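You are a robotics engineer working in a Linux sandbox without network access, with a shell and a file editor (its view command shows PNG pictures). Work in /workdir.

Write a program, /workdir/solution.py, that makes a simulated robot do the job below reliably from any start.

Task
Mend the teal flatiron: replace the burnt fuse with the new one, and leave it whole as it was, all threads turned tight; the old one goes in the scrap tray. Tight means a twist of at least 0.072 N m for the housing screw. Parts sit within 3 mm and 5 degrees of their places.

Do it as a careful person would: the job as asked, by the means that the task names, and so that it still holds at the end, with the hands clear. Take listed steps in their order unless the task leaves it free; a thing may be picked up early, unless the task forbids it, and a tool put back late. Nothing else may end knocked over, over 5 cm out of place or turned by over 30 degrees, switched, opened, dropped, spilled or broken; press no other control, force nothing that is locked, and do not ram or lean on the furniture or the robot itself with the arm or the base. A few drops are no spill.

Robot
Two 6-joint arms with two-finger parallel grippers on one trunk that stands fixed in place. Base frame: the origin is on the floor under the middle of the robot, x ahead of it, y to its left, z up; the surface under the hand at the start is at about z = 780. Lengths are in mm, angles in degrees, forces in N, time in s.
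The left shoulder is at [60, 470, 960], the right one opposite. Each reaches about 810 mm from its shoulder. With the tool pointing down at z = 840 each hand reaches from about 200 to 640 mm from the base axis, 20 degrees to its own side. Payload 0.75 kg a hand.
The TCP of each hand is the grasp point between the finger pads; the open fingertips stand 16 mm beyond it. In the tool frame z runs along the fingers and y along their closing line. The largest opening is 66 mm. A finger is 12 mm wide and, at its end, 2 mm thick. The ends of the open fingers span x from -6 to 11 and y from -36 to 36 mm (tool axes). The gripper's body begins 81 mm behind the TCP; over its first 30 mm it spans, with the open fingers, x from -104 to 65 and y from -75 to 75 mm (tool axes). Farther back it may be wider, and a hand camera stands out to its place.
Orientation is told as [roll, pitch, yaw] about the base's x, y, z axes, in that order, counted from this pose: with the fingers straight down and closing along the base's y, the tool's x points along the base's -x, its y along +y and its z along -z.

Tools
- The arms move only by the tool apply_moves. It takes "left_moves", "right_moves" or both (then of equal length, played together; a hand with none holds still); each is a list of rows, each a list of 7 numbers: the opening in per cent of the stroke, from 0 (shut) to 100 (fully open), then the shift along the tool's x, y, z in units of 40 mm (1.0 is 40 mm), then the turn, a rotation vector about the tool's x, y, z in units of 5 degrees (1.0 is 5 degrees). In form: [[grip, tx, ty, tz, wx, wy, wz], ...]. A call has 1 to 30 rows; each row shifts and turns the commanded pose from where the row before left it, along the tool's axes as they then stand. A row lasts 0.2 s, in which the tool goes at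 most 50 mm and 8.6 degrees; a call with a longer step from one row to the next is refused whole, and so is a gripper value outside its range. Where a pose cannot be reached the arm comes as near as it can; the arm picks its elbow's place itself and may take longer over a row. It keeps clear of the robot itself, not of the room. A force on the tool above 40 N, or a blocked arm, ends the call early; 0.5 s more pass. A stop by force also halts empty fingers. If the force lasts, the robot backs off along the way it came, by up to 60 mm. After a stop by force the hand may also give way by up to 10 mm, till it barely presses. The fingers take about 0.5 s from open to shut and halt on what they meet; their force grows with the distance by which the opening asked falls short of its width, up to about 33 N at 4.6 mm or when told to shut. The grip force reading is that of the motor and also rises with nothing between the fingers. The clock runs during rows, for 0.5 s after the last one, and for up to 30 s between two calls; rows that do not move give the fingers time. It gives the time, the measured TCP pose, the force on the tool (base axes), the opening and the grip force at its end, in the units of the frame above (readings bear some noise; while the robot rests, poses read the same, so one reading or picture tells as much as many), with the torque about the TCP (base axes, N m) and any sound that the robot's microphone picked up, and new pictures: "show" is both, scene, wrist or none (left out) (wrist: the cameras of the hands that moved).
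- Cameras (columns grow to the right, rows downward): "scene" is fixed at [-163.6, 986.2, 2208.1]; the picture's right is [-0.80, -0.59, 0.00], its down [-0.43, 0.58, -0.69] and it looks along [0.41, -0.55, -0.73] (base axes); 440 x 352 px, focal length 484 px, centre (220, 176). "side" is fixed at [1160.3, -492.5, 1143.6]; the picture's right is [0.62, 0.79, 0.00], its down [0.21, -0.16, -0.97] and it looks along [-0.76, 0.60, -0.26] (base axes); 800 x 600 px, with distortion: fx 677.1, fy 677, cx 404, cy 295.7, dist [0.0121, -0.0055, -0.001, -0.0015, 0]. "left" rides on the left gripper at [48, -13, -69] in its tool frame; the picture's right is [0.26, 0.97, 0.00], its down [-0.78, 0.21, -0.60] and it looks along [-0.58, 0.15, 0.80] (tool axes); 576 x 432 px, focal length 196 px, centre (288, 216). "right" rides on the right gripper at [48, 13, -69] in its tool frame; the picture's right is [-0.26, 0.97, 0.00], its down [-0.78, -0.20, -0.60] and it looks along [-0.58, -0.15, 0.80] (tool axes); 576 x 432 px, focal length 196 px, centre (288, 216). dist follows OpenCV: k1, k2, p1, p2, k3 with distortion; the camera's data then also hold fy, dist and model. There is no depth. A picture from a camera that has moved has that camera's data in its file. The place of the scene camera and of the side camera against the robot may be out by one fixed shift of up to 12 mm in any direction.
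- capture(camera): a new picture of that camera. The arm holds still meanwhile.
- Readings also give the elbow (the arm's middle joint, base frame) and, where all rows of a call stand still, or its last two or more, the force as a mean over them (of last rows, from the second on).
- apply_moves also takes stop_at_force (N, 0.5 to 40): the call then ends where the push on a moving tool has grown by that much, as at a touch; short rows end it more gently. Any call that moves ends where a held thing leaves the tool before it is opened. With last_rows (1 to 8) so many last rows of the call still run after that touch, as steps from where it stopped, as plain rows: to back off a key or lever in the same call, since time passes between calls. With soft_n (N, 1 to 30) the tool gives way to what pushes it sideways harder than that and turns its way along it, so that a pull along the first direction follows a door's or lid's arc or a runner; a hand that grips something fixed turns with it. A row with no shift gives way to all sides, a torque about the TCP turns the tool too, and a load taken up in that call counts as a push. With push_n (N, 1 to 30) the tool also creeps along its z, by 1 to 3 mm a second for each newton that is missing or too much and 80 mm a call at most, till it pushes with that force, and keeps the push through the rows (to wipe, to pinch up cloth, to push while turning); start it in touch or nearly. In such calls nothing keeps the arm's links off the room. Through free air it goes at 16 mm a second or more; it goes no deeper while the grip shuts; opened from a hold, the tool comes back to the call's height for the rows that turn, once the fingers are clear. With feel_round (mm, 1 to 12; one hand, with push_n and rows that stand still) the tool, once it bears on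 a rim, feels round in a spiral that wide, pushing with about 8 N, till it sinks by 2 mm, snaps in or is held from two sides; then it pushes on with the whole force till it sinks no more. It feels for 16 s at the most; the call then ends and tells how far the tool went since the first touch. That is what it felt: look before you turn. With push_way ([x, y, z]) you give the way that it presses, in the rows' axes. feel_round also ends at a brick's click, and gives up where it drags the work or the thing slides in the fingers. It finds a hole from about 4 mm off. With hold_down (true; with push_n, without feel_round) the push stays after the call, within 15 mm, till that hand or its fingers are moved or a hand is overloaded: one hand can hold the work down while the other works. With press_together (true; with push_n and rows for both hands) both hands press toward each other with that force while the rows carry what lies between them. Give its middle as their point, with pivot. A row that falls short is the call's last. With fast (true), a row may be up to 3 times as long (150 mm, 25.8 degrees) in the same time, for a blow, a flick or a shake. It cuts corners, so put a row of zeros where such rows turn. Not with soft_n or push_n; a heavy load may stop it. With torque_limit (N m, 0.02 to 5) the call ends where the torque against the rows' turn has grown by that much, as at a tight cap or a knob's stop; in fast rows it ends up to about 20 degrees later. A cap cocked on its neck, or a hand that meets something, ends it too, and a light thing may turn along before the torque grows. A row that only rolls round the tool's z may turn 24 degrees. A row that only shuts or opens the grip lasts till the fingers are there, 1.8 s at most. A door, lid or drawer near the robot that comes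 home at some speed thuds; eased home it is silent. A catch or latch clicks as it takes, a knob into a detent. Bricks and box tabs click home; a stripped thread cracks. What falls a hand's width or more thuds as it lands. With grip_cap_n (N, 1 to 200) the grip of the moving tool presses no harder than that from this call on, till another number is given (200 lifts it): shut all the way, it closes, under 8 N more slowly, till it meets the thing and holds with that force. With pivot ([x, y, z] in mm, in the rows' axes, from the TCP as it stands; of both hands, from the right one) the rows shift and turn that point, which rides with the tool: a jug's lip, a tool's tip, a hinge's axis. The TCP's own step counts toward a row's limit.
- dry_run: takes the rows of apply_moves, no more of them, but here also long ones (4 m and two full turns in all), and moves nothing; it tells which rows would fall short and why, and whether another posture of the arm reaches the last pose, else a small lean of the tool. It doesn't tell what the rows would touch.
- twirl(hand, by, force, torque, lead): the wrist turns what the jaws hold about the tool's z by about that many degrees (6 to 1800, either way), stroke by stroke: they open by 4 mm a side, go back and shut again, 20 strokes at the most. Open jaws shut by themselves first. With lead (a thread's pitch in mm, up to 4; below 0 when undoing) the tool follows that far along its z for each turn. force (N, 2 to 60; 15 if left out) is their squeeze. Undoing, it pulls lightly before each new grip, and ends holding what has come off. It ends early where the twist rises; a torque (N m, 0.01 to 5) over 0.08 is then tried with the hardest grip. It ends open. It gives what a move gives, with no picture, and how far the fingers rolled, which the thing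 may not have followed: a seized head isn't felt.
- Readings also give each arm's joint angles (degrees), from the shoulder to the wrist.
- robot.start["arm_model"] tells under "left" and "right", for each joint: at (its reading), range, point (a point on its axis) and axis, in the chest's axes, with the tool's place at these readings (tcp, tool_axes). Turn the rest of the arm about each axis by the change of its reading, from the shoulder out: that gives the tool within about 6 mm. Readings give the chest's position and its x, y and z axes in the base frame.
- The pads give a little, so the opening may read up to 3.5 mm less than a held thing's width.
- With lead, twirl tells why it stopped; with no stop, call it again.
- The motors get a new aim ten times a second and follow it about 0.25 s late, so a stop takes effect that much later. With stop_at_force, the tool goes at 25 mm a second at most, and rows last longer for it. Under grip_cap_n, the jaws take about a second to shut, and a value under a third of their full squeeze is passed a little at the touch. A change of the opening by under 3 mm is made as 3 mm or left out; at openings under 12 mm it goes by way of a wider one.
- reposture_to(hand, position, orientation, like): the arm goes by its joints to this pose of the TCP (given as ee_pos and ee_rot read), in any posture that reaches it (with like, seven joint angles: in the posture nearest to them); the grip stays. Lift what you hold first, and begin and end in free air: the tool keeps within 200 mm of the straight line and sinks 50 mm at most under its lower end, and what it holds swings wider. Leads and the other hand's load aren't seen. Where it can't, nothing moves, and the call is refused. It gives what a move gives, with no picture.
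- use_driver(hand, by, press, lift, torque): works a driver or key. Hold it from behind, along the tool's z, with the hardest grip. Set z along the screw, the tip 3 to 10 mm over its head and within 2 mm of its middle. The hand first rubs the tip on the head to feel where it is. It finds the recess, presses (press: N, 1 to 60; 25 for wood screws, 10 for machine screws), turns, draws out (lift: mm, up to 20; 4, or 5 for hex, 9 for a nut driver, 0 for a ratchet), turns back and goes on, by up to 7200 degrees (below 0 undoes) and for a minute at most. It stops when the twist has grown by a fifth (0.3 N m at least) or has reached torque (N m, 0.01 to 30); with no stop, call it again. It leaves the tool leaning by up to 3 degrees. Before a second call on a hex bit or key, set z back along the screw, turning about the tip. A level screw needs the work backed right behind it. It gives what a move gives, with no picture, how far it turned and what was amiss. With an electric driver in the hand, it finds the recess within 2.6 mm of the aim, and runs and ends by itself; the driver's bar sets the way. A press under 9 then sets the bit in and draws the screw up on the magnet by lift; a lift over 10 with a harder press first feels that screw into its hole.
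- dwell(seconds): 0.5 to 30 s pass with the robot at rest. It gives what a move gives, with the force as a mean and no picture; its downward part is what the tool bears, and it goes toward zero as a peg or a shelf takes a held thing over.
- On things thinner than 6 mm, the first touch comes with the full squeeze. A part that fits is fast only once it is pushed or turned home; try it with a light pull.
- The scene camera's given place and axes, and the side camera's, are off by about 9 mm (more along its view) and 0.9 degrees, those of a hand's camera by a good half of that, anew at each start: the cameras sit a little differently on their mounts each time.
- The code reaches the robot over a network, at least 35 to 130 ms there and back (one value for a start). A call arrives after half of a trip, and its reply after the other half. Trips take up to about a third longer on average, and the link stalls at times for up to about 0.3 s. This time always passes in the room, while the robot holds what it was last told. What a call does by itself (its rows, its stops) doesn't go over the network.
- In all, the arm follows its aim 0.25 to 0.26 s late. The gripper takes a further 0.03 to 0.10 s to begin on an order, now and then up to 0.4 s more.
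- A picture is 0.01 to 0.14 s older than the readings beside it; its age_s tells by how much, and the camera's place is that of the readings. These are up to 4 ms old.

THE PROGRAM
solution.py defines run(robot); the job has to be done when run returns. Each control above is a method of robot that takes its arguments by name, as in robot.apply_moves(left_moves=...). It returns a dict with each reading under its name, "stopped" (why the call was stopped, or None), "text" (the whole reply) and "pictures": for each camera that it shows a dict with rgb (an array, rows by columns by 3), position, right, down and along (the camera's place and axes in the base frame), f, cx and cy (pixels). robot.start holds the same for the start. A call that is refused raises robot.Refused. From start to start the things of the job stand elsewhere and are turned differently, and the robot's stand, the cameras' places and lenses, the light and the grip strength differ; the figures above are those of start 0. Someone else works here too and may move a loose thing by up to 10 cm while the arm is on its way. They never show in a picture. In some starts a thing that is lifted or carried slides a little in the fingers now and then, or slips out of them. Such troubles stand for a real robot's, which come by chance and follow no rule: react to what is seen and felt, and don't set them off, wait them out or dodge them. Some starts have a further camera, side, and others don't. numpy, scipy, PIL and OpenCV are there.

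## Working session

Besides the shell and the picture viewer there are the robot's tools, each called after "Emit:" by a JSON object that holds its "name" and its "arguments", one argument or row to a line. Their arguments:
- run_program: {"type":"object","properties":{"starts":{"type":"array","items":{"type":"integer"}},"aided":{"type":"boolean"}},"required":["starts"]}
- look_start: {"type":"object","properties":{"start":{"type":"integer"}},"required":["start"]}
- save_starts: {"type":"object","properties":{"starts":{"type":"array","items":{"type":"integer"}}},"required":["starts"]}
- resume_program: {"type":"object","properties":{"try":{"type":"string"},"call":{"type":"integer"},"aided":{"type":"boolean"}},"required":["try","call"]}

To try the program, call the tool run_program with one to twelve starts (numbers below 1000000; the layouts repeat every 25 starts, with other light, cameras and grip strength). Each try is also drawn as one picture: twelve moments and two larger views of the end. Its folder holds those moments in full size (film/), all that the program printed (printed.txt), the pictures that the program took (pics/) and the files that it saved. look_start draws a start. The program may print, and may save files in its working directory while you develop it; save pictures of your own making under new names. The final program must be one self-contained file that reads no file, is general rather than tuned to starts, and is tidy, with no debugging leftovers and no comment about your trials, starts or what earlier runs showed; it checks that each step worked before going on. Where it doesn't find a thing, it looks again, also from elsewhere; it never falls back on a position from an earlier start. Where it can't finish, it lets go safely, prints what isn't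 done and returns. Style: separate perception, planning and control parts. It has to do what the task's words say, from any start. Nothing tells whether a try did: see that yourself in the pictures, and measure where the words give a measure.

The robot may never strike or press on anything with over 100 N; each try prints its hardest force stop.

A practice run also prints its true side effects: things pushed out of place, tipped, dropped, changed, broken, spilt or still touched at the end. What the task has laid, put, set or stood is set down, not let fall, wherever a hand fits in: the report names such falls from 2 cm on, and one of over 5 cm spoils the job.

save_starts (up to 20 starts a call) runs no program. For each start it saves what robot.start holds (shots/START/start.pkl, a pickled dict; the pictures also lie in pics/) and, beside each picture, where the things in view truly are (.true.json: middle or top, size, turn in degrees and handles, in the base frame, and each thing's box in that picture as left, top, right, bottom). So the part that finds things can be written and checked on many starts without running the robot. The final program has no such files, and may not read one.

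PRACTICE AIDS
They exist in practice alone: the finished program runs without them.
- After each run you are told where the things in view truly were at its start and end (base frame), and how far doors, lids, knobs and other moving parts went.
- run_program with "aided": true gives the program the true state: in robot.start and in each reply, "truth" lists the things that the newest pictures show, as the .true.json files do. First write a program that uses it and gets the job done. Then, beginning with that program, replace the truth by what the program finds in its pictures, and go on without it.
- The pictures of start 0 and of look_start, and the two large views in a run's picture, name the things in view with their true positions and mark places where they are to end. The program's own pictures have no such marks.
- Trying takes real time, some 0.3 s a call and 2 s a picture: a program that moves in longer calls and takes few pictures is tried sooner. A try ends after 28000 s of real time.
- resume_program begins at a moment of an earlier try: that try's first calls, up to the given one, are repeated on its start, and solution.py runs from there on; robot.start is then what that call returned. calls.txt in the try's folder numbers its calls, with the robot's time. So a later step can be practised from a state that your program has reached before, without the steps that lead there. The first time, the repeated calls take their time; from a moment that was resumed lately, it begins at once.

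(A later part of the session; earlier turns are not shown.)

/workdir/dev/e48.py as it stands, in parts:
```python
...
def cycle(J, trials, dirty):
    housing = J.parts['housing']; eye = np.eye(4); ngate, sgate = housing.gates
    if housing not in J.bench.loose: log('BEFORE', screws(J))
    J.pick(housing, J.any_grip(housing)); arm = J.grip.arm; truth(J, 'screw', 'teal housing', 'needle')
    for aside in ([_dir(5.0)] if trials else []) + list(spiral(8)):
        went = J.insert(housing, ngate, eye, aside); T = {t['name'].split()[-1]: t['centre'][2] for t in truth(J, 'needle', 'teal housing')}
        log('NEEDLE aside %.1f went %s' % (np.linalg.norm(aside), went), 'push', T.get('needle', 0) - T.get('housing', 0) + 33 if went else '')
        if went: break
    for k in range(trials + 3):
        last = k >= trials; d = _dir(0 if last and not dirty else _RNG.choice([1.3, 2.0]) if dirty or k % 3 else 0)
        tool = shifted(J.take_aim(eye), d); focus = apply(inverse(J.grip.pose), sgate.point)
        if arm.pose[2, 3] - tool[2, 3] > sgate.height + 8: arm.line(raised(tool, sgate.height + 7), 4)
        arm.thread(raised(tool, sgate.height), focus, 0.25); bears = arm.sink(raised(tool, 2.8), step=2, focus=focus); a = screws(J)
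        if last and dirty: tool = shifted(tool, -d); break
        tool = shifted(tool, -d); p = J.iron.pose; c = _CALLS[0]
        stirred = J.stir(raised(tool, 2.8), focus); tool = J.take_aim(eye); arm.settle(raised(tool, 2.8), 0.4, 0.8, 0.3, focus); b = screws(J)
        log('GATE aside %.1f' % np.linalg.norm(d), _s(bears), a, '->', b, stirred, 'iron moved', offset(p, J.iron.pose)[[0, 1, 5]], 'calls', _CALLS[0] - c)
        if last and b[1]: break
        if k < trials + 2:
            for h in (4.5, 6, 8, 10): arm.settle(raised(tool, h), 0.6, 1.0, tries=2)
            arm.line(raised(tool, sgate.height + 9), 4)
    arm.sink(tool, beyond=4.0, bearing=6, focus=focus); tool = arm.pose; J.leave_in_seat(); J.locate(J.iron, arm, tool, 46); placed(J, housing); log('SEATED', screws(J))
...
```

Emit:
{"name": "run_program", "arguments": {
  "starts": [125,126,127,128,129,130,133,137,142,147,166,173],
  "aided": true
}}

```text
start 125: the program ran to its end; ended at 2718 s after 2003 calls; force stops 0; side effects: ti housing is still touched; picture: runs/062_start125/film.png
truly, at the start (base frame, mm): black skirt middle [455.0, 33.0, 818.0], turned 90.0 degrees; teal housing middle [454.0, 32.0, 874.0], turned 90.0 degrees; new fuse middle [529.0, -142.0, 800.0], turned 84.0 degrees; housing screw middle [455.0, 114.0, 850.0], turned 90.0 degrees; red steam needle middle [455.0, 87.0, 841.0], turned 90.0 degrees; white heel rest middle [455.0, -84.0, 856.0], turned 90.0 degrees; scrap top [515.0, -290.0, 797.0], turned -90.0 degrees; cross screwdriver middle [400.0, -250.0, 808.0], turned -90.0 degrees; grey soleplate middle [455.0, 18.0, 822.0], turned 90.0 degrees; iron job board middle [515.0, 20.0, 791.0], turned -90.0 degrees; scrap tray middle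 [515.0, -290.0, 804.0], turned -90.0 degrees
truly, at the end (base frame, mm): black skirt middle [457.0, 32.0, 818.0], turned 89.0 degrees; teal housing middle [456.0, 31.0, 878.0], turned 89.0 degrees; new fuse middle [529.0, -143.0, 800.0], turned 84.0 degrees; housing screw middle [453.0, -81.0, 859.0], turned 51.0 degrees; housing screw middle [458.0, 107.0, 861.0], turned -70.0 degrees; red steam needle middle [457.0, 86.0, 845.0], turned 76.0 degrees; white heel rest middle [623.0, -308.0, 837.0], turned 0.0 degrees; scrap top [515.0, -291.0, 797.0], turned -90.0 degrees; grey soleplate middle [457.0, 18.0, 822.0], turned 89.0 degrees; iron job board middle [516.0, 19.0, 791.0], turned -90.0 degrees; cross screwdriver middle [400.0, -251.0, 808.0], turned -90.0 degrees; scrap tray middle [515.0, -291.0, 804.0], turned -90.0 degrees; iron leaflet middle [795.0, 300.0, 913.0], turned -90.0 degrees
truly, parts that move: bit case lid turns from 0 (shut) to 165 (open) degrees: -0 at the start, -0 to -0 on the way, -0 at the end

start 126: the program ran to its end; ended at 2749 s after 2246 calls; force stops 0; side effects: ti housing is still touched; picture: runs/062_start126/film.png
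truly, at the start (base frame, mm): black skirt middle [405.0, -17.0, 818.0], turned 90.0 degrees; teal housing middle [404.0, -18.0, 874.0], turned 90.0 degrees; new fuse middle [512.0, -81.0, 800.0], turned 144.0 degrees; housing screw middle [405.0, 64.0, 850.0], turned 90.0 degrees; red steam needle middle [405.0, 37.0, 841.0], turned 90.0 degrees; white heel rest middle [404.0, -134.0, 856.0], turned 90.0 degrees; scrap top [465.0, -340.0, 797.0], turned -90.0 degrees; cross screwdriver middle [350.0, -300.0, 808.0], turned -90.0 degrees; iron job board middle [465.0, -30.0, 791.0], turned -90.0 degrees; scrap tray middle [465.0, -340.0, 804.0], turned -90.0 degrees
truly, at the end (base frame, mm): black skirt middle [407.0, -11.0, 818.0], turned 91.0 degrees; pale blue tank middle [407.0, -24.0, 835.0], turned 90.0 degrees; teal housing middle [405.0, -14.0, 888.0], turned 91.0 degrees; new fuse middle [513.0, -81.0, 800.0], turned 144.0 degrees; housing screw middle [404.0, 68.0, 861.0], turned 55.0 degrees; red steam needle middle [394.0, 32.0, 885.0], turned 139.0 degrees; white heel rest middle [405.0, -227.0, 835.0], turned -180.0 degrees; scrap top [466.0, -340.0, 797.0], turned -90.0 degrees; iron job board middle [466.0, -30.0, 791.0], turned -90.0 degrees; cross screwdriver middle [351.0, -300.0, 808.0], turned -90.0 degrees; scrap tray middle [466.0, -340.0, 804.0], turned -90.0 degrees; plastic cup middle [630.0, 570.0, 830.0], turned -90.0 degrees; iron leaflet middle [745.0, 250.0, 913.0], turned -90.0 degrees
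truly, parts that move: steel terminal screw turns from 0 (shut) to 1080 (open) degrees: -0 at the start, -0 to -0 on the way, -0 at the end; bit case lid turns from 0 (shut) to 165 (open) degrees: -0 at the start, -0 to -0 on the way, -0 at the end; brass terminal screw turns from 0 (shut) to 1080 (open) degrees: 360 at the start, 360 to 360 on the way, 360 at the end

start 127: the program ran to its end; ended at 3040 s after 2389 calls; force stops 0; side effects: ti housing is still touched; picture: runs/062_start127/film.png
truly, at the start (base frame, mm): black skirt middle [355.0, -17.0, 818.0], turned 90.0 degrees; teal housing middle [354.0, -18.0, 874.0], turned 90.0 degrees; new fuse middle [453.0, -34.0, 800.0], turned 80.0 degrees; housing screw middle [355.0, 64.0, 850.0], turned 90.0 degrees; red steam needle middle [355.0, 37.0, 841.0], turned 90.0 degrees; white heel rest middle [355.0, -134.0, 856.0], turned 90.0 degrees; scrap top [379.0, -319.0, 797.0], turned 92.0 degrees; grey soleplate middle [355.0, -32.0, 822.0], turned 90.0 degrees; iron job board middle [415.0, -30.0, 791.0], turned -90.0 degrees; scrap tray middle [379.0, -319.0, 804.0], turned 92.0 degrees; cross screwdriver middle [300.0, -300.0, 808.0], turned -90.0 degrees; iron leaflet middle [695.0, 250.0, 913.0], turned -90.0 degrees
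truly, at the end (base frame, mm): black skirt middle [356.0, -10.0, 818.0], turned 91.0 degrees; teal housing middle [356.0, -11.0, 888.0], turned 91.0 degrees; new fuse middle [453.0, -34.0, 800.0], turned 80.0 degrees; housing screw middle [349.0, 71.0, 876.0], turned 99.0 degrees; red steam needle middle [354.0, 45.0, 858.0], turned 109.0 degrees; white heel rest middle [512.0, -378.0, 837.0], turned -90.0 degrees; scrap top [379.0, -319.0, 797.0], turned 93.0 degrees; grey soleplate middle [356.0, -25.0, 822.0], turned 91.0 degrees; iron job board middle [416.0, -30.0, 791.0], turned -90.0 degrees; cross screwdriver middle [300.0, -300.0, 808.0], turned -90.0 degrees; scrap tray middle [379.0, -319.0, 804.0], turned 93.0 degrees; plastic cup middle [580.0, 570.0, 830.0], turned -90.0 degrees; iron leaflet middle [695.0, 250.0, 913.0], turned -90.0 degrees
truly, parts that move: steel terminal screw turns from 0 (shut) to 1080 (open) degrees: -0 at the start, -0 to -0 on the way, -0 at the end

start 128: the program ran to its end; ended at 1340 s after 750 calls; force stops 1, the hardest at 42 N; side effects: none; picture: runs/062_start128/film.png
truly, at the start (base frame, mm): black skirt middle [455.0, 83.0, 818.0], turned 90.0 degrees; teal housing middle [454.0, 82.0, 874.0], turned 90.0 degrees; new fuse middle [551.0, 77.0, 800.0], turned 99.0 degrees; housing screw middle [455.0, 164.0, 850.0], turned 90.0 degrees; red steam needle middle [455.0, 137.0, 841.0], turned 90.0 degrees; white heel rest middle [455.0, -34.0, 856.0], turned 90.0 degrees; scrap top [499.0, -191.0, 797.0], turned 82.0 degrees; cross screwdriver middle [400.0, -200.0, 808.0], turned -90.0 degrees; scrap tray middle [499.0, -191.0, 804.0], turned 82.0 degrees; grey soleplate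 middle [455.0, 68.0, 822.0], turned 90.0 degrees; iron job board middle [515.0, 70.0, 791.0], turned -90.0 degrees; plastic cup middle [680.0, 670.0, 830.0], turned -90.0 degrees
truly, at the end (base frame, mm): black skirt middle [458.0, 82.0, 818.0], turned 89.0 degrees; teal housing middle [456.0, 75.0, 882.0], turned 88.0 degrees; new fuse middle [551.0, 77.0, 800.0], turned 99.0 degrees; housing screw middle [460.0, 155.0, 859.0], turned 15.0 degrees; red steam needle middle [452.0, 137.0, 873.0], turned 113.0 degrees; white heel rest middle [604.0, -278.0, 837.0], turned 90.0 degrees; scrap top [499.0, -191.0, 797.0], turned 82.0 degrees; cross screwdriver middle [400.0, -200.0, 808.0], turned -90.0 degrees
truly, parts that move: bit case lid turns from 0 (shut) to 165 (open) degrees: -0 at the start, -0 to -0 on the way, -0 at the end; large fibre router front antenna turns from 4 (shut) to 95 (open) degrees: 4.4 at the start, 4.4 to 4.4 on the way, 4.4 at the end
Stopped: the iron is nowhere to be seen
Not done: r; c; n; r; c; n; r; c; n; r; c; n; r; c; n; r; c; n; r; c; n; r; c; n; r; c; n; r; c; n; r; c; n; r; c; n; r; c; n; r; c; n; r; c; n; r; c; n; r; c; n; r; c; n; r; c; n; r; c; n; r; c; n; r; c; n; r; c; n; r; c; n; r; c; n; r; c; n; r; c; n; r; c; n; r; c; n; r; c; n; r; c; n; r; c; n; r; c; n; r; c; n; r; c; n; r; c; n; r; c; n; r; c; n; r; c; n; r; c; n; r

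start 129: the program ran to its end; ended at 2929 s after 2226 calls; force stops 0; side effects: ti housing is still touched; picture: runs/062_start129/film.png
truly, at the start (base frame, mm): black skirt middle [405.0, 33.0, 818.0], turned 90.0 degrees; teal housing middle [404.0, 32.0, 874.0], turned 90.0 degrees; new fuse middle [516.0, -17.0, 800.0], turned -167.0 degrees; housing screw middle [405.0, 114.0, 850.0], turned 90.0 degrees; red steam needle middle [405.0, 87.0, 841.0], turned 90.0 degrees; white heel rest middle [405.0, -84.0, 856.0], turned 90.0 degrees; scrap top [460.0, -260.0, 797.0], turned 165.0 degrees; grey soleplate middle [405.0, 18.0, 822.0], turned 90.0 degrees; iron job board middle [465.0, 20.0, 791.0], turned -90.0 degrees; cross screwdriver middle [350.0, -250.0, 808.0], turned -90.0 degrees; scrap tray middle [460.0, -260.0, 804.0], turned 165.0 degrees
truly, at the end (base frame, mm): black skirt middle [405.0, 37.0, 818.0], turned 91.0 degrees; teal housing middle [405.0, 36.0, 875.0], turned 91.0 degrees; new fuse middle [516.0, -17.0, 800.0], turned -167.0 degrees; housing screw middle [405.0, -74.0, 857.0], turned -47.0 degrees; housing screw middle [405.0, 120.0, 857.0], turned 111.0 degrees; red steam needle middle [404.0, 90.0, 843.0], turned 107.0 degrees; white heel rest middle [572.0, -309.0, 837.0], turned 0.0 degrees; scrap top [460.0, -260.0, 797.0], turned 165.0 degrees; grey soleplate middle [405.0, 22.0, 822.0], turned 91.0 degrees; iron job board middle [465.0, 20.0, 791.0], turned -90.0 degrees; cross screwdriver middle [350.0, -250.0, 808.0], turned -90.0 degrees; scrap tray middle [460.0, -260.0, 804.0], turned 165.0 degrees; iron leaflet middle [745.0, 300.0, 913.0], turned -90.0 degrees
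truly, parts that move: bit case lid turns from 0 (shut) to 165 (open) degrees: -0 at the start, -0 to -0 on the way, -0 at the end

start 130: the program ran to its end; ended at 2706 s after 2040 calls; force stops 0; side effects: ti housing is still touched; picture: runs/062_start130/film.png
truly, at the start (base frame, mm): black skirt middle [355.0, 133.0, 818.0], turned 90.0 degrees; teal housing middle [354.0, 132.0, 874.0], turned 90.0 degrees; new fuse middle [461.0, -13.0, 800.0], turned -53.0 degrees; housing screw middle [355.0, 214.0, 850.0], turned 90.0 degrees; red steam needle middle [355.0, 187.0, 841.0], turned 90.0 degrees; white heel rest middle [355.0, 16.0, 856.0], turned 90.0 degrees; scrap top [415.0, -190.0, 797.0], turned -90.0 degrees; cross screwdriver middle [300.0, -150.0, 808.0], turned -90.0 degrees; grey soleplate middle [355.0, 118.0, 822.0], turned 90.0 degrees; iron job board middle [415.0, 120.0, 791.0], turned -90.0 degrees; scrap tray middle [415.0, -190.0, 804.0], turned -90.0 degrees; iron leaflet middle [695.0, 400.0, 913.0], turned -90.0 degrees
truly, at the end (base frame, mm): black skirt middle [356.0, 135.0, 818.0], turned 90.0 degrees; pale blue tank middle [356.0, 121.0, 835.0], turned 90.0 degrees; teal housing middle [354.0, 134.0, 905.0], turned 90.0 degrees; new fuse middle [461.0, -14.0, 800.0], turned -53.0 degrees; housing screw middle [354.0, 27.0, 879.0], turned 36.0 degrees; housing screw middle [353.0, 211.0, 889.0], turned -17.0 degrees; red steam needle middle [354.0, 189.0, 873.0], turned 164.0 degrees; white heel rest middle [520.0, -208.0, 837.0], turned -1.0 degrees; scrap top [415.0, -191.0, 797.0], turned -90.0 degrees; grey soleplate middle [356.0, 120.0, 822.0], turned 90.0 degrees; iron job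 board middle [415.0, 119.0, 791.0], turned -90.0 degrees; cross screwdriver middle [282.0, -183.0, 808.0], turned -84.0 degrees; scrap tray middle [415.0, -191.0, 804.0], turned -90.0 degrees; iron leaflet middle [695.0, 400.0, 913.0], turned -90.0 degrees
truly, parts that move: bit case lid turns from 0 (shut) to 165 (open) degrees: -0 at the start, -0 to -0 on the way, -0 at the end; brass terminal screw turns from 0 (shut) to 1080 (open) degrees: 360 at the start, 360 to 360 on the way, 360 at the end

start 133: the program ran to its end; ended at 2675 s after 1878 calls; force stops 0; side effects: ti housing is still touched; picture: runs/062_start133/film.png
truly, at the start (base frame, mm): black skirt middle [505.0, 133.0, 818.0], turned 90.0 degrees; teal housing middle [504.0, 132.0, 874.0], turned 90.0 degrees; new fuse middle [417.0, 10.0, 799.0], turned -168.0 degrees; housing screw middle [505.0, 214.0, 850.0], turned 90.0 degrees; red steam needle middle [505.0, 187.0, 841.0], turned 90.0 degrees; white heel rest middle [505.0, 16.0, 856.0], turned 90.0 degrees; scrap top [553.0, -156.0, 797.0], turned -23.0 degrees; cross screwdriver middle [450.0, -150.0, 808.0], turned -90.0 degrees; scrap tray middle [553.0, -156.0, 804.0], turned -23.0 degrees; grey soleplate middle [505.0, 118.0, 822.0], turned 90.0 degrees; iron job board middle [565.0, 120.0, 791.0], turned -90.0 degrees
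truly, at the end (base frame, mm): black skirt middle [505.0, 138.0, 818.0], turned 91.0 degrees; teal housing middle [506.0, 138.0, 881.0], turned 91.0 degrees; new fuse middle [417.0, 10.0, 799.0], turned -168.0 degrees; housing screw middle [503.0, 220.0, 857.0], turned -17.0 degrees; red steam needle middle [504.0, 192.0, 847.0], turned 106.0 degrees; white heel rest middle [664.0, -226.0, 837.0], turned 91.0 degrees; scrap top [553.0, -156.0, 797.0], turned -23.0 degrees; grey soleplate middle [505.0, 124.0, 822.0], turned 91.0 degrees; iron job board middle [565.0, 120.0, 791.0], turned -90.0 degrees; cross screwdriver middle [450.0, -150.0, 808.0], turned -90.0 degrees; scrap tray middle [553.0, -156.0, 804.0], turned -23.0 degrees; iron leaflet middle [845.0, 400.0, 913.0], turned -90.0 degrees
truly, parts that move: bit case lid turns from 0 (shut) to 165 (open) degrees: -0 at the start, -0 to -0 on the way, -0 at the end

start 137: the program ran to its end; ended at 2758 s after 2115 calls; force stops 0; side effects: ti housing is still touched; ti screw is still touched; picture: runs/062_start137/film.png
truly, at the start (base frame, mm): black skirt middle [405.0, 133.0, 818.0], turned 90.0 degrees; teal housing middle [404.0, 132.0, 874.0], turned 90.0 degrees; new fuse middle [311.0, 73.0, 799.0], turned 140.0 degrees; housing screw middle [405.0, 214.0, 850.0], turned 90.0 degrees; red steam needle middle [405.0, 187.0, 841.0], turned 90.0 degrees; white heel rest middle [405.0, 16.0, 856.0], turned 90.0 degrees; scrap top [465.0, -190.0, 797.0], turned -90.0 degrees; cross screwdriver middle [350.0, -150.0, 808.0], turned -90.0 degrees; scrap tray middle [465.0, -190.0, 804.0], turned -90.0 degrees; grey soleplate middle [405.0, 118.0, 822.0],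 turned 90.0 degrees; iron job board middle [465.0, 120.0, 791.0], turned -90.0 degrees
truly, at the end (base frame, mm): black skirt middle [411.0, 155.0, 822.0], turned 99.0 degrees; teal housing middle [412.0, 153.0, 878.0], turned 99.0 degrees; new fuse middle [328.0, 81.0, 799.0], turned 141.0 degrees; housing screw middle [428.0, 49.0, 859.0], turned -71.0 degrees; housing screw middle [399.0, 234.0, 860.0], turned -116.0 degrees; red steam needle middle [403.0, 207.0, 847.0], turned 115.0 degrees; white heel rest middle [593.0, -195.0, 837.0], turned 1.0 degrees; scrap top [485.0, -180.0, 798.0], turned -89.0 degrees; grey soleplate middle [413.0, 140.0, 826.0], turned 99.0 degrees; iron job board middle [481.0, 130.0, 791.0], turned -89.0 degrees; cross screwdriver middle [371.0, -142.0, 808.0], turned -89.0 degrees; scrap tray middle [485.0, -180.0, 805.0], turned -89.0 degrees; iron heel cover middle [842.0, -143.0, 813.0], turned -112.0 degrees
truly, parts that move: bit case lid turns from 0 (shut) to 165 (open) degrees: -0 at the start, -0 to -0 on the way, -0 at the end

start 142: the program ran to its end; ended at 2618 s after 2029 calls; force stops 0; side effects: ti housing is still touched; picture: runs/062_start142/film.png
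truly, at the start (base frame, mm): black skirt middle [455.0, 133.0, 818.0], turned 90.0 degrees; teal housing middle [454.0, 132.0, 874.0], turned 90.0 degrees; new fuse middle [441.0, -44.0, 799.0], turned -170.0 degrees; housing screw middle [455.0, 214.0, 850.0], turned 90.0 degrees; red steam needle middle [455.0, 187.0, 841.0], turned 90.0 degrees; white heel rest middle [455.0, 16.0, 856.0], turned 90.0 degrees; scrap top [538.0, -161.0, 798.0], turned -31.0 degrees; cross screwdriver middle [400.0, -150.0, 808.0], turned -90.0 degrees; grey soleplate middle [455.0, 118.0, 822.0], turned 90.0 degrees; iron job board middle [515.0, 120.0, 791.0], turned -90.0 degrees; scrap tray middle [538.0, -161.0, 805.0], turned -31.0 degrees
truly, at the end (base frame, mm): black skirt middle [453.0, 135.0, 818.0], turned 90.0 degrees; teal housing middle [454.0, 135.0, 878.0], turned 90.0 degrees; new fuse middle [441.0, -44.0, 799.0], turned -170.0 degrees; housing screw middle [448.0, 26.0, 860.0], turned -62.0 degrees; housing screw middle [455.0, 215.0, 857.0], turned 159.0 degrees; red steam needle middle [453.0, 188.0, 844.0], turned 105.0 degrees; white heel rest middle [472.0, -218.0, 835.0], turned -119.0 degrees; scrap top [538.0, -161.0, 798.0], turned -31.0 degrees; grey soleplate middle [454.0, 120.0, 822.0], turned 90.0 degrees; iron job board middle [515.0, 120.0, 791.0], turned -90.0 degrees; cross screwdriver middle [400.0, -150.0, 808.0], turned -90.0 degrees; scrap tray middle [538.0, -161.0, 805.0], turned -31.0 degrees; iron leaflet middle [795.0, 400.0, 913.0], turned -90.0 degrees

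start 147: the program ran to its end; ended at 2654 s after 1686 calls; force stops 0; side effects: ti housing is still touched; picture: runs/062_start147/film.png
truly, at the start (base frame, mm): black skirt middle [505.0, 183.0, 818.0], turned 90.0 degrees; teal housing middle [504.0, 182.0, 874.0], turned 90.0 degrees; new fuse middle [413.0, 108.0, 799.0], turned -14.0 degrees; housing screw middle [505.0, 264.0, 850.0], turned 90.0 degrees; red steam needle middle [505.0, 237.0, 841.0], turned 90.0 degrees; white heel rest middle [505.0, 66.0, 856.0], turned 90.0 degrees; scrap top [565.0, -140.0, 797.0], turned -90.0 degrees; cross screwdriver middle [450.0, -100.0, 808.0], turned -90.0 degrees; grey soleplate middle [505.0, 168.0, 822.0], turned 90.0 degrees; scrap tray middle [565.0, -140.0, 804.0], turned -90.0 degrees; iron job board middle [565.0, 170.0, 791.0], turned -90.0 degrees
truly, at the end (base frame, mm): black skirt middle [505.0, 191.0, 819.0], turned 90.0 degrees; teal housing middle [505.0, 191.0, 875.0], turned 90.0 degrees; new fuse middle [412.0, 110.0, 799.0], turned -14.0 degrees; housing screw middle [504.0, 272.0, 855.0], turned -90.0 degrees; red steam needle middle [504.0, 245.0, 843.0], turned 135.0 degrees; white heel rest middle [531.0, 373.0, 836.0], turned -30.0 degrees; scrap top [564.0, -138.0, 797.0], turned -90.0 degrees; grey soleplate middle [504.0, 177.0, 822.0], turned 90.0 degrees; iron job board middle [565.0, 172.0, 791.0], turned -90.0 degrees; cross screwdriver middle [449.0, -98.0, 808.0], turned -90.0 degrees; scrap tray middle [564.0, -138.0, 804.0], turned -90.0 degrees; iron leaflet middle [845.0, 450.0, 913.0], turned -90.0 degrees

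start 166: the program ran to its end; ended at 2809 s after 2080 calls; force stops 0; side effects: none; picture: runs/062_start166/film.png
truly, at the start (base frame, mm): black skirt middle [405.0, 83.0, 818.0], turned 90.0 degrees; teal housing middle [404.0, 82.0, 874.0], turned 90.0 degrees; new fuse middle [455.0, -139.0, 800.0], turned 103.0 degrees; housing screw middle [405.0, 164.0, 850.0], turned 90.0 degrees; red steam needle middle [405.0, 137.0, 841.0], turned 90.0 degrees; white heel rest middle [405.0, -34.0, 856.0], turned 90.0 degrees; scrap top [465.0, -240.0, 797.0], turned -90.0 degrees; cross screwdriver middle [350.0, -200.0, 808.0], turned -90.0 degrees; scrap tray middle [465.0, -240.0, 804.0], turned -90.0 degrees; grey soleplate middle [405.0, 68.0, 822.0], turned 90.0 degrees; iron job board middle [465.0, 70.0, 791.0], turned -90.0 degrees
truly, at the end (base frame, mm): black skirt middle [415.0, 108.0, 822.0], turned 95.0 degrees; pale blue tank middle [416.0, 94.0, 838.0], turned 96.0 degrees; teal housing middle [414.0, 107.0, 894.0], turned 95.0 degrees; new fuse middle [477.0, -130.0, 800.0], turned 104.0 degrees; red steam needle middle [412.0, 164.0, 878.0], turned -102.0 degrees; white heel rest middle [599.0, -246.0, 837.0], turned 0.0 degrees; scrap top [497.0, -223.0, 798.0], turned -84.0 degrees; cross screwdriver middle [397.0, -209.0, 808.0], turned -47.0 degrees; scrap tray middle [497.0, -223.0, 805.0], turned -84.0 degrees
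truly, parts that move: bit case lid turns from 0 (shut) to 165 (open) degrees: -0 at the start, -0 to -0 on the way, -0 at the end
Stopped: the iron is nowhere to be seen
Not done: c; n; r; c; n; r; c; n; r; c; n; r; c; n; r; c; n; r; c; n; r; c; n; r; c; n; r; c; n; r; c; n; r; c; n; r; c; n; r; c; n; r; c; n; r; c; n; r; c; n; r; c; n; r; c; n; r; c; n; r; c; n; r; c; n; r; c; n; r; c; n; r; c; n; r; c; n; r; c; n; r; c; n; r; c; n; r; c; n; r; c; n; r; c; n; r; c; n; r; c; n; r; c; n; r; c; n; r; c; n; r; c; n; r

start 173: the program ran to its end; ended at 2918 s after 2176 calls; force stops 0; side effects: none; picture: runs/062_start173/film.png
truly, at the start (base frame, mm): black skirt middle [355.0, 84.0, 818.0], turned 90.0 degrees; teal housing middle [354.0, 83.0, 874.0], turned 90.0 degrees; new fuse middle [455.0, -14.0, 800.0], turned 147.0 degrees; housing screw middle [355.0, 164.0, 850.0], turned 90.0 degrees; red steam needle middle [355.0, 137.0, 841.0], turned 90.0 degrees; white heel rest middle [355.0, -34.0, 856.0], turned 90.0 degrees; scrap top [431.0, -204.0, 798.0], turned 31.0 degrees; cross screwdriver middle [300.0, -200.0, 808.0], turned -90.0 degrees; scrap tray middle [431.0, -204.0, 805.0], turned 31.0 degrees; grey soleplate middle [355.0, 69.0, 822.0], turned 90.0 degrees; iron job board middle [415.0, 70.0, 791.0], turned -90.0 degrees
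truly, at the end (base frame, mm): black skirt middle [356.0, 82.0, 818.0], turned 91.0 degrees; teal housing middle [357.0, 82.0, 874.0], turned 91.0 degrees; new fuse middle [456.0, -15.0, 800.0], turned 147.0 degrees; housing screw middle [355.0, 162.0, 855.0], turned -40.0 degrees; red steam needle middle [356.0, 136.0, 843.0], turned 105.0 degrees; white heel rest middle [364.0, -127.0, 835.0], turned 0.0 degrees; scrap top [432.0, -205.0, 798.0], turned 31.0 degrees; grey soleplate middle [356.0, 68.0, 822.0], turned 91.0 degrees; iron job board middle [416.0, 69.0, 791.0], turned -90.0 degrees; cross screwdriver middle [301.0, -201.0, 808.0], turned -90.0 degrees; iron leaflet middle [695.0, 350.0, 913.0], turned -90.0 degrees; scrap tray middle [432.0, -205.0, 805.0], turned 31.0 degrees
truly, parts that move: bit case lid turns from 0 (shut) to 165 (open) degrees: -0 at the start, -0 to -0 on the way, -0 at the end
```

```bash
cd /workdir; for d in runs/062*; do echo "--- ${d##*_}"; grep -h -e GATE $d/log.txt | cut -c13-140 | sed 's/GATE aside//;s/iron moved//;s/calls//;s/False/F/g;s/True/T/g' | tr -d "'()" | head -14; done
```

```text
--- start125
 0.0 [-1.83,F] 855/0 855/0, T -> 855/0 855/0, T T  [0. 0. 0.]  50
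 1.3 [-2.52,F] 857/33 856/32, F -> 859/48 860/47, F T  [0. 0. 0.]  55
 1.3 [-1.06,F] 857/48 859/45, F -> 859/49 858/52, F T  [0. 0. 0.]  55
 0.0 [-2.15,F] 856/49 857/51, F -> 858/51 858/49, F T  [0. 0. 0.]  59
 1.3 [-1.65,F] 857/51 858/47, F -> 863/53 863/48, F T  [0. 0. 0.]  48
 0.0 [-0.16,F] 858/56 859/45, F -> 858/60 857/43, F T  [0. 0. 0.]  70
 0.0 [-1.34,F] 857/63 858/44, F -> 863/63 863/49, F T  [0. 0. 0.]  10
 0.0 [-2.28,F] 857/62 857/46, F -> 863/63 863/49, F T  [0. 0. 0.]  33
 0.0 [0.69,F] 859/67 862/82, F -> 861/67 863/82, F T  [0. 0. 0.]  39
 2.0 [2.84,T] 862/66 863/83, F -> 862/66 863/82, F F  [0. 0. 0.]  3
 1.3 [2.10,T] 860/67 863/82, F -> 860/67 863/82, F F  [0. 0. 0.]  8
 0.0 [-0.82,F] 857/67 860/82, F -> 859/66 859/83, F T  [0. 0. 0.]  44
 0.0 [-0.97,F] 857/67 859/83, F -> 857/67 860/83, F T  [0. 0. 0.]  56
--- start126
 0.0 [-1.88,F] 855/0, F -> 855/0, F T  [0. 0. 0.]  41
 2.0 [-1.57,F] 857/32, F -> 859/45, F T  [0. 0. 0.]  37
 1.3 [-2.15,F] 856/42, F -> 858/41, F T  [0. 0. 0.]  35
 0.0 [-0.29,F] 860/39, F -> 860/43, F T  [0. 0. 0.]  46
 2.0 [-1.53,F] 858/42, F -> 859/43, F T  [0. 0. 0.]  41
 0.0 [-1.70,F] 857/42, F -> 858/48, F T  [0. 0. 0.]  52
 0.0 [-1.91,F] 857/47, F -> 859/46, F T  [0. 0. 0.]  51
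 0.0 [-1.73,F] 856/46, F -> 858/49, F T  [0. 0. 0.]  53
 0.0 [3.39,T] 858/0, F -> 858/0, F F  [0. 0. 0.]  3
 2.0 [-1.60,F] 857/42, F -> 859/43, F T  [0. 0. 0.]  8
 2.0 [-0.90,F] 859/43, F -> 859/44, F T  [0. 0. 0.]  41
 0.0 [-1.46,F] 856/44, F -> 859/45, F T  [0. 0. 0.]  42
 0.0 [-1.30,F] 856/45, F -> 860/49, F T  [0. 0. 0.]  42
 0.0 [-1.33,F] 857/49, F -> 860/48, F T  [0. 0. 0.]  47
--- start127
 0.0 [-1.02,F] 856/42, F -> 860/44, F T  [0. 0. 0.]  49
 1.3 [-1.03,F] 856/42, F -> 858/51, F T  [0. 0. 0.]  39
 1.3 [0.43,F] 859/51, F -> 859/53, F T  [0. 0. 0.]  45
 0.0 [-0.42,F] 858/53, F -> 858/56, F T  [0. 0. 0.]  53
 2.0 [-0.54,F] 857/55, F -> 857/56, F T  [0. 0. 0.]  45
 0.0 [-2.44,F] 857/55, F -> 861/57, F T  [0. 0. 0.]  47
 0.0 [-1.71,F] 857/55, F -> 859/57, F T  [0. 0. 0.]  55
 0.0 [-1.52,F] 857/56, F -> 860/56, F T  [0. 0. 0.]  47
--- start128
 0.0 [8.73,T] 855/0 873/6, F -> 855/0 871/6, F F  [0. 0. 0.]  10
 2.0 [6.21,T] 855/29 870/6, F -> 855/0 868/5, F F  [0. 0. 0.]  9
 1.3 [7.06,T] 857/5 866/3, F -> 856/3 865/3, F F  [0. 0. 0.]  7
 0.0 [5.48,T] 857/2 863/2, F -> 857/1 861/1, F F  [0. 0. 0.]  4
 1.3 [3.07,T] 857/0 857/0, F -> 857/0 857/0, F F  [0. 0. 0.]  8
 0.0 [2.66,T] 857/0 858/8, F -> 857/0 858/9, F F  [0. 0. 0.]  5
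 0.0 [2.96,T] 857/0 857/0, F -> 857/0 857/0, F F  [0. 0. 0.]  5
 0.0 [2.82,T] 857/0 858/13, F -> 857/0 858/12, F F  [0. 0. 0.]  5
--- start129
 0.0 [-0.23,F] 855/0 856/1, T -> 855/0 855/0, T T  [0. 0. 0.]  50
 2.0 [-3.18,F] 856/47 856/30, F -> 862/46 855/0, F T  [0. 0. 0.]  51
 2.0 [-0.46,F] 860/45 857/34, F -> 863/47 857/44, F T  [0. 0. 0.]  10
 0.0 [-0.06,F] 859/48 859/43, F -> 859/48 858/48, F T  [0. 0. 0.]  54
 1.3 [-0.33,F] 859/48 859/48, F -> 860/46 857/54, F T  [0. 0. 0.]  55
 0.0 [-2.82,F] 857/46 856/55, F -> 862/44 863/56, F T  [0. 0. 0.]  21
 0.0 [-2.56,F] 856/46 858/57, F -> 863/49 857/64, F T  [0. 0. 0.]  30
 0.0 [-1.49,F] 859/48 857/63, F -> 863/49 863/62, F T  [0. 0. 0.]  12
 0.0 [-2.76,F] 856/52 855/0, F -> 859/51 855/0, F T  [0. 0. 0.]  43
 2.0 [-2.45,F] 857/56 855/0, F -> 857/56 855/0, F T  [0. 0. 0.]  54
--- start130
 0.0 [0.66,F] 855/0 855/0, T -> 855/0 855/0, T T  [0. 0. 0.]  43
 2.0 [-0.88,F] 855/0 857/35, F -> 855/0 855/0, T T  [0. 0. 0.]  46
 1.3 [-2.29,F] 855/0 855/0, T -> 855/0 855/0, T T  [0. 0. 0.]  42
 0.0 [-1.93,F] 855/0 856/41, F -> 855/0 860/46, F T  [0. 0. 0.]  45
 2.0 [0.34,F] 855/37 862/45, F -> 855/0 859/43, F T  [0. 0. 0.]  44
 0.0 [-0.15,F] 855/0 861/44, F -> 855/0 861/64, F T  [0. 0. 0.]  42
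 0.0 [-0.35,F] 857/35 858/64, F -> 855/0 860/62, F T  [0. 0. 0.]  47
 0.0 [-0.25,F] 855/0 861/66, F -> 855/0 862/65, F T  [0. 0. 0.]  36
 0.0 [3.80,T] 858/0 863/82, F -> 858/0 863/82, F F  [0. 0. 0.]  4
 1.3 [3.93,T] 857/0 863/82, F -> 857/0 863/82, F F  [0. 0. 0.]  3
 1.3 [3.83,T] 857/0 863/82, F -> 857/0 863/82, F F  [0. 0. 0.]  5
 0.0 [0.45,F] 858/31 860/82, F -> 855/0 858/83, F T  [0. 0. 0.]  37
 0.0 [-1.68,F] 857/43 857/82, F -> 858/44 858/82, F T  [0. 0. 0.]  41
 0.0 [-1.12,F] 857/43 860/81, F -> 858/46 860/81, F T  [0. 0. 0.]  38
--- start133
 0.0 [-0.32,F] 857/30 855/0, F -> 855/0 855/0, T T  [0. 0. 0.]  51
 1.3 [0.44,F] 857/46 855/0, F -> 863/48 858/15, F T  [0. 0. 0.]  36
 1.3 [-0.40,F] 857/50 858/38, F -> 858/49 855/0, F T  [0. 0. 0.]  46
 0.0 [-1.30,F] 858/67 855/0, F -> 859/66 855/0, F T  [0. 0. 0.]  51
 2.0 [-0.66,F] 860/66 855/0, F -> 860/67 855/0, F T  [0. 0. 0.]  48
 0.0 [-1.36,F] 857/67 855/0, F -> 858/67 855/0, F T  [0. 0. 0.]  59
 0.0 [-1.04,F] 858/67 855/0, F -> 859/66 855/0, F T  [0. 0. 0.]  42
 0.0 [-1.55,F] 857/67 857/32, F -> 858/66 855/0, F T  [0. 0. 0.]  62
--- start137
 0.0 [0.94,F] 855/0 856/2, T -> 855/0 855/0, T T  [0. 0. 0.]  7
 2.0 [-0.76,F] 855/0 857/37, F -> 855/0 858/47, F T  [0. 0. 0.]  43
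 1.3 [-0.99,F] 855/0 858/47, F -> 855/0 857/50, F T  [0. 0. 0.]  52
 0.0 [0.39,F] 855/0 861/49, F -> 855/0 858/50, F T  [0. 0. 0.]  45
 1.3 [0.13,F] 855/0 861/49, F -> 855/0 859/49, F T  [0. 0. 0.]  43
 0.0 [0.50,F] 855/0 861/49, F -> 855/0 861/49, F T  [0. 0. 0.]  49
 0.0 [-2.32,F] 855/0 856/48, F -> 855/0 860/47, F T  [0. 0. 0.]  44
 0.0 [0.44,F] 855/0 861/45, F -> 855/0 857/45, F T  [0. 0. 0.]  44
 0.0 [-0.76,F] 858/1 860/1, F -> 858/1 860/1, F T  [0. 0. 0.]  35
 2.0 [-1.62,F] 859/48 860/1, F -> 861/49 860/2, F T  [0. 0. 0.]  44
 1.3 [-0.25,F] 862/51 860/1, F -> 860/49 860/1, F T  [0. 0. 0.]  41
 0.0 [-0.03,F] 862/50 860/1, F -> 861/49 860/1, F T  [0. 0. 0.]  43
 0.0 [-2.22,F] 859/50 860/33, F -> 861/50 860/2, F T  [0. 0. 0.]  48
 0.0 [0.50,F] 863/50 860/1, F -> 861/50 860/1, F T  [0. 0. 0.]  48
--- start142
 0.0 [0.19,F] 855/0 858/25, F -> 855/0 855/0, T T  [0. 0. 0.]  50
 1.3 [-0.87,F] 857/25 858/31, F -> 858/50 855/0, F T  [0. 0. 0.]  53
 2.0 [0.48,F] 859/49 855/0, F -> 860/44 855/0, F T  [0. 0. 0.]  44
 0.0 [-2.68,F] 856/49 856/35, F -> 860/45 855/0, F T  [0. 0. 0.]  47
 1.3 [-1.91,F] 857/37 855/0, F -> 859/47 855/0, F T  [0. 0. 0.]  44
 0.0 [-1.97,F] 857/46 856/34, F -> 858/49 855/0, F T  [0. 0. 0.]  49
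 0.0 [-1.75,F] 857/49 855/0, F -> 859/49 855/0, F T  [0. 0. 0.]  54
 0.0 [-0.28,F] 858/50 855/0, F -> 858/50 855/0, F T  [0. 0. 0.]  49
 0.0 [-0.56,F] 859/82 855/0, F -> 859/83 855/0, F T  [0. 0. 0.]  45
 2.0 [0.33,F] 860/82 855/0, F -> 860/82 855/0, F T  [0. 0. 0.]  53
 1.3 [0.26,F] 860/84 855/0, F -> 860/83 855/0, F T  [0. 0. 0.]  47
 0.0 [-0.28,F] 860/84 855/0, F -> 858/83 855/0, F T  [0. 0. 0.]  56
--- start147
 0.0 [-1.58,F] 855/0, F -> 855/0, F T  [0. 0. 0.]  45
 2.0 [0.33,F] 855/0, F -> 855/0, F T  [0. 0. 0.]  57
 2.0 [0.55,F] 855/0, F -> 855/0, F T  [0. 0. 0.]  53
 0.0 [-0.20,F] 856/29, F -> 855/0, F T  [0. 0. 0.]  48
 1.3 [-1.49,F] 855/0, F -> 855/0, F T  [0. 0. 0.]  42
 0.0 [-1.86,F] 855/0, F -> 855/0, F T  [0. 0. 0.]  53
 0.0 [0.03,F] 855/0, F -> 855/0, F T  [0. 0. 0.]  47
 0.0 [-0.83,F] 855/0, F -> 855/0, F T  [0. 0. 0.]  49
--- start166
 0.0 [11.57,T] 858/1 871/4, F -> 856/37 859/2, F F  [0. 0. 0.]  10
 1.3 [0.61,F] 855/0 856/2, T -> 855/0 856/6, T T  [0. 0. 0.]  8
 2.0 [1.67,T] 858/19 858/15, F -> 858/48 858/46, F F  [0. 0. 0.]  11
 0.0 [-2.12,F] 856/47 856/46, F -> 859/48 857/46, F T  [0. 0. 0.]  48
 1.3 [-0.69,F] 857/48 858/45, F -> 858/47 857/50, F T  [0. 0. 0.]  45
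 0.0 [-0.64,F] 856/46 859/49, F -> 857/48 858/49, F T  [0. 0. 0.]  50
 0.0 [-0.98,F] 857/48 858/49, F -> 859/47 860/47, F T  [0. 0. 0.]  54
 0.0 [-2.08,F] 857/47 856/47, F -> 860/47 860/49, F T  [0. 0. 0.]  54
--- start173
 0.0 [-1.83,F] 855/0 855/0, T -> 855/0 855/0, T T  [0. 0. 0.]  44
 1.3 [-1.59,F] 855/0 855/0, T -> 855/0 855/0, T T  [0. 0. 0.]  52
 1.3 [-1.58,F] 855/0 855/0, T -> 855/0 855/0, T T  [0. 0. 0.]  45
 0.0 [-1.58,F] 855/0 855/0, T -> 855/0 855/0, T T  [0. 0. 0.]  45
 1.3 [-1.66,F] 855/0 855/0, T -> 855/0 855/0, T T  [0. 0. 0.]  38
 0.0 [-0.98,F] 855/0 855/0, T -> 855/0 855/0, T T  [0. 0. 0.]  40
 0.0 [-1.17,F] 858/76 855/0, F -> 860/76 855/0, F T  [0. 0. 0.]  45
 1.3 [-0.74,F] 859/77 855/0, F -> 858/76 855/0, F T  [0. 0. 0.]  43
 2.0 [-0.33,F] 861/78 855/0, F -> 861/77 855/0, F T  [0. 0. 0.]  42
 0.0 [-0.75,F] 858/76 855/0, F -> 859/76 855/0, F T  [0. 0. 0.]  46
 0.0 [0.10,F] 859/76 855/0, F -> 859/76 855/0, F T  [0. 0. 0.]  45
 0.0 [-1.13,F] 859/77 855/0, F -> 859/76 855/0, F T  [0. 0. 0.]  46
```

```bash
cd /workdir; for d in runs/062*; do echo "--- ${d##*_} $(grep -h -e NEEDLE -e knob $d/log.txt | awk '/knob/{printf "%s,",$4} /NEEDLE/{printf "(a%s %s p%s) ",$5,substr($7,1,1),$9}')"; grep -h '\*\*' $d/log.txt | cut -c1-100 | sed 's/  */ /g' | head -6; done
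```

```text
--- start125 1.5,9.0,(a5.0 F p) -5.5,-6.0,(a0.0 T p2.0) -7.5,-3.0,(a0.0 T p0.0) -3.5,-2.5,(a0.0 T p1.0) -6.5,-4.0,(a0.0 T p1.0) -1.0,7.5,(a5.0 F p) -5.0,-5.0,(a0.0 T p1.0) 
1959.4 1355 ** Mishap the nose screw does not stand in its hole
--- start126 6.5,9.5,(a5.0 T p14.0) -6.0,-20.0,(a0.0 T p-1.0) -5.5,-20.0,(a0.0 T p-2.0) -5.5,-9.0,(a0.0 T p-1.0) 5.5,9.5,(a5.0 T p16.0) None,None,(a0.0 T p31.0) None,None,(a0.0 T p31.0) None,None,(a0.0 T p28.0) 
--- start127 0.0,8.0,(a5.0 F p) -7.0,-8.0,(a0.0 T p-2.0) -5.0,-4.0,(a0.0 T p-2.0) -3.5,-4.0,(a0.0 T p-2.0) -6.0,-5.5,(a0.0 T p-2.0) 
1661.9 1176 ** Mishap the nose screw does not stand in its hole
1802.8 1300 ** Mishap the nose screw does not stand in its hole
2056.0 1522 ** Mishap the nose screw does not stand in its hole
2191.9 1644 ** Mishap the nose screw does not stand in its hole
2449.6 1865 ** Mishap the nose screw does not stand in its hole
2858.7 2227 ** Mishap the rear screw does not stand in its hole
--- start128 0.0,11.5,(a5.0 F p) 0.5,0.0,(a0.0 T p12.0) 
1178.5 680 ** Mishap the nose screw is not where it was
1186.0 686 ** Mishap stopped in row 6 (left hand): the force on the tool passed its limit at 42 N 
1334.2 748 ** Stuck the iron is nowhere to be seen
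--- start129 1.0,8.0,(a5.0 F p) 2.5,9.5,(a0.0 F p) -4.5,-5.0,(a0.0 T p1.0) -7.0,-4.0,(a0.0 T p0.0) -4.0,-3.5,(a0.0 T p1.0) -5.5,-3.0,(a0.0 T p0.0) -3.0,-1.5,(a5.0 T p0.0) 
1682.1 1172 ** Mishap the nose screw does not stand in its hole
1831.0 1299 ** Mishap the nose screw does not stand in its hole
2128.4 1537 ** Mishap the nose screw does not stand in its hole
2280.4 1667 ** Mishap the nose screw does not stand in its hole
--- start130 -3.5,9.0,(a5.0 F p) -5.5,-6.0,(a0.0 T p0.0) -5.5,-5.0,(a0.0 T p1.0) -7.5,-4.5,(a0.0 T p0.0) -7.0,-5.5,(a0.0 T p0.0) -3.0,6.5,(a5.0 F p) -5.0,-6.0,(a0.0 T p0.0) -7.5,
--- start133 -10.5,-3.5,(a5.0 F p) -8.0,-8.5,(a0.0 T p-1.0) -5.0,-5.5,(a0.0 T p1.0) -6.5,-6.0,(a0.0 T p0.0) -6.0,-4.5,(a0.0 T p1.0) 
 474.7 265 ** Mishap the fingers do not get round the nose screw
 478.0 268 ** Mishap the iron has moved
 773.9 442 ** Mishap the fingers do not get round the rear screw
2319.3 1588 ** Mishap the housing slipped from the fingers
--- start137 4.5,11.0,(a5.0 F p) 10.0,9.0,(a0.0 T p28.0) 12.0,15.5,(a0.0 T p34.0) -4.5,-2.5,(a0.0 T p1.0) -4.5,-2.5,(a0.0 T p0.0) 1.0,-2.0,(a5.0 T p2.0) 
 992.5 453 ** Mishap the housing slipped from the fingers
1866.6 1292 ** Mishap the rear screw is not where it was
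1869.5 1295 ** Mishap the iron has moved
--- start142 -0.5,6.5,(a5.0 F p) -7.5,-8.0,(a0.0 T p0.0) -6.5,-5.5,(a0.0 T p0.0) -6.0,-4.5,(a0.0 T p0.0) -8.0,-4.5,(a0.0 T p0.0) -4.0,5.0,(a5.0 F p) -7.5,-7.0,(a0.0 T p0.0) 
 689.4 355 ** Mishap the fingers do not get the rear screw
--- start147 -2.0,8.0,(a5.0 F p) -8.0,-9.0,(a0.0 T p1.0) -9.5,-8.5,(a0.0 T p0.0) -10.5,-9.0,(a0.0 T p0.0) -12.5,-9.0,(a0.0 T p1.0) 
 704.1 365 ** Mishap the fingers do not get the rear screw
 854.0 473 ** Mishap the fingers do not get round the rear screw
--- start166 0.0,9.0,(a5.0 F p) 8.0,8.0,(a0.0 T p15.0) -3.5,-1.0,(a0.0 T p2.0) -7.0,-4.0,(a0.0 T p1.0) 1.5,-2.5,(a0.0 T p9.0) 
1568.6 1104 ** Mishap the nose screw does not stand in its hole
1714.3 1237 ** Mishap the nose screw does not stand in its hole
1882.6 1386 ** Mishap the rear screw is not where it was
1885.3 1389 ** Mishap the iron has moved
2073.8 1530 ** Mishap the iron is not where it had been
2382.7 1772 ** Mishap the nose screw does not stand in its hole
--- start173 -2.5,9.5,(a5.0 F p) -2.5,6.0,(a0.0 F p) -6.0,-6.5,(a0.0 T p0.0) -5.0,-4.0,(a0.0 T p1.0) -7.0,-4.5,(a0.0 T p0.0) -7.0,-4.0,(a0.0 T p1.0) -0.5,9.0,(a5.0 F p) -5.0,-5.5,(a0.0 T p0.0) -7.5,-4.0,(a0.0 T p1.0) -6.5,-4.5,(a0.0 T p0.0) 
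2906.7 2166 ** Mishap the nose screw does not stand in its hole
```

```bash
cd /workdir; for d in runs/062*; do echo "--- ${d##*_} $(grep -h -e CURE -e RESULT $d/log.txt | awk '/CURE/{printf "%s(%s,%s)%s>%s ",substr($4,1,1),$8,$10,$12,$14} /RESULT/{printf "=%s | ",$7}' | sed 's/8[56][0-9]\///g' | cut -c1-620)"; done
```

```text
--- start125 n(8.2,-3.7)41>0 =0 | =66 | n(-4.4,5.0)47>36 n(-5.6,-1.6)36>47 n(-5.0,5.0)47>51 n(-4.7,-4.6)51>41 n(-5.9,2.6)41>40 n(-5.0,-3.4)40>44 n(-5.3,3.8)44>67 n(-6.8,-3.5)67>77 n(-2.6,2.0)77>79 =79 | =66 | =83 | =66 | =83 | =66 | 
--- start126 n(-4.3,-4.8)51>64 n(-5.1,6.1)64>31 n(-2.5,3.9)31>0 =0 | =57 | =58 | =67 | =66 | n(6.0,5.4)48>63 n(6.5,-5.7)63>22 n(2.8,-4.0)22>0 =0 | =63 | n(5.8,-4.9)55>44 n(6.1,4.4)44>39 n(6.1,-2.9)39>47 n(5.2,5.3)47>42 n(6.1,-3.5)42>0 =0 | =63 | r(-5.5,4.9)64>43 =43 | =39 | 
--- start127 n(5.6,-5.1)57>39 n(6.8,2.1)39>40 n(5.7,-3.9)40>38 n(6.5,1.8)38>37 n(6.0,-2.7)37>39 n(6.5,2.4)39>52 n(5.4,-5.1)52>38 n(6.4,1.5)38>52 n(5.7,-5.1)52>39 n(6.5,2.4)39>36 n(6.0,-2.4)36>47 n(5.7,5.4)47>42 n(6.9,-2.1)42>47 n(6.5,4.2)47>40 =40 | =0 | n(5.3,-4.8)47>35 n(6.1,0.6)35>45 n(5.3,-4.8)45>39 n(6.7,1.2)39>38 n(6.3,-2.7)38>39 n(6.7,1.5)39>50 n(5.1,-5.1)50>43 n(7.4,2.4)43>45 n(6.3,-3.9)45>51 n(7.4,4.2)51>40 n(5.7,-3.6)40>39 n(6.5,2.4)39>44 n(6.0,-3.9)44>40 n(6.8,1.8)40>49 =49 | =50 | n(5.7,-4.8)54>39 n(6.7,1.5)39>45 n(6.6,-3.0)45>41 n(6.8,2.7)41>55 n(5.9,-5.1)55>51 n(6.0,-4.1)51>73 n(6.8,7.9)73>77 n(4.3,2.6)77>77 n(4
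--- start128 =8 | 
--- start129 n(-4.6,-5.4)63>38 n(-5.9,-0.3)38>30 n(-4.1,2.1)30>22 n(-3.2,-0.6)22>27 n(-3.1,2.7)27>25 n(-3.5,-0.3)25>28 n(-3.2,2.1)28>22 n(-3.2,0.3)22>27 n(-3.6,-2.4)27>29 n(-3.1,2.7)29>32 n(-3.0,-2.7)32>27 n(-3.2,1.8)27>30 n(-3.5,-1.8)30>28 n(-3.5,0.6)28>28 =28 | =49 | n(5.1,-5.0)51>44 n(6.8,3.0)44>36 n(5.7,-3.2)36>35 n(5.6,2.1)35>43 n(5.4,-4.7)43>43 n(4.7,5.5)43>41 n(6.4,-2.1)41>51 n(7.7,3.9)51>41 n(6.3,-3.9)41>45 n(6.8,4.6)45>41 n(6.3,-3.3)41>39 n(6.5,2.7)39>46 n(6.6,-4.5)46>45 n(7.4,3.6)45>34 =34 | =51 | n(5.1,-4.7)45>29 n(3.2,3.7)29>0 =0 | =51 | =52 | 
--- start130 n(-6.8,-4.0)67>73 n(-9.4,6.9)73>74 n(-9.3,-5.1)74>66 n(-7.1,4.2)66>82 =82 | n(-6.2,-4.3)77>79 =79 | =79 | =79 | r(5.0,4.9)50>42 r(6.5,-1.7)42>50 r(5.6,5.5)50>40 r(4.4,-5.0)40>31 r(4.4,0.1)31>0 =0 | =82 | r(5.0,4.9)47>33 r(5.0,-1.1)33>31 r(5.0,2.8)31>22 r(3.2,-1.4)22>0 =0 | 
--- start133 =67 | r(-5.1,-6.5)67>67 r(-7.7,-1.1)67>66 r(-8.3,-0.1)66>67 =67 | =66 | =66 | 
--- start137 n(-4.6,4.8)43>0 =0 | r(4.3,5.5)50>32 r(5.2,-1.0)32>20 r(3.5,0.0)20>0 =1 | =1 | =1 | =1 | =1 | =1 | r(2.4,5.8)50>43 r(5.4,-3.1)43>38 
--- start142 r(-5.5,3.5)50>41 =41 | r(-5.3,-7.1)62>77 r(5.5,-5.6)77>77 r(6.8,2.6)77>80 =80 | =80 | =82 | 
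--- start147 =0 | =0 | =0 | 
--- start166 n(-4.5,-4.5)50>24 n(-3.5,1.7)24>26 n(-3.8,0.5)26>25 n(-3.5,-1.6)25>27 n(-3.2,3.2)27>27 n(-3.5,-2.5)27>26 n(-3.5,1.7)26>27 n(-3.8,-2.5)27>25 n(-3.2,2.6)25>29 n(-3.5,-2.2)29>26 n(-3.5,2.0)26>30 n(-3.2,-2.5)30>28 n(-3.5,2.6)28>30 n(-3.8,-2.2)30>27 =27 | r(4.7,4.9)47>26 r(3.5,-1.4)26>29 r(4.4,1.6)29>30 r(4.1,-2.3)30>27 r(3.8,-0.2)27>15 =29 | n(10.1,0.3)11>13 =13 | =11 | n(8.9,5.8)52>28 n(3.3,-5.1)28>38 n(9.1,-4.7)38>40 n(9.2,-4.7)40>30 n(8.9,-2.0)30>29 n(9.0,-1.4)29>32 n(8.2,-2.5)32>31 n(7.4,-2.1)31>35 n(8.0,-4.3)35>41 n(8.5,-4.6)41>48 n(9.1,-5.2)48>38 n(8.3,-4.2)38>41 n(7.7,-4.4)41>37 n(7.6,-3.6)37>43 =43 | r(-2.8,-
--- start173 r(4.8,4.8)50>66 r(7.9,-2.8)66>None =None | =None | n(-2.7,-4.5)27>0 =0 | =None | =None | n(5.6,5.2)44>26 n(4.2,-2.3)26>26 n(3.8,2.5)26>0 =0 | =None | n(5.6,5.2)45>25 n(4.0,-1.4)25>25 n(3.8,2.2)25>25 n(4.0,-1.1)25>24 n(3.7,0.4)24>28 n(4.2,-2.3)28>30 n(2.9,4.3)30>16 
```

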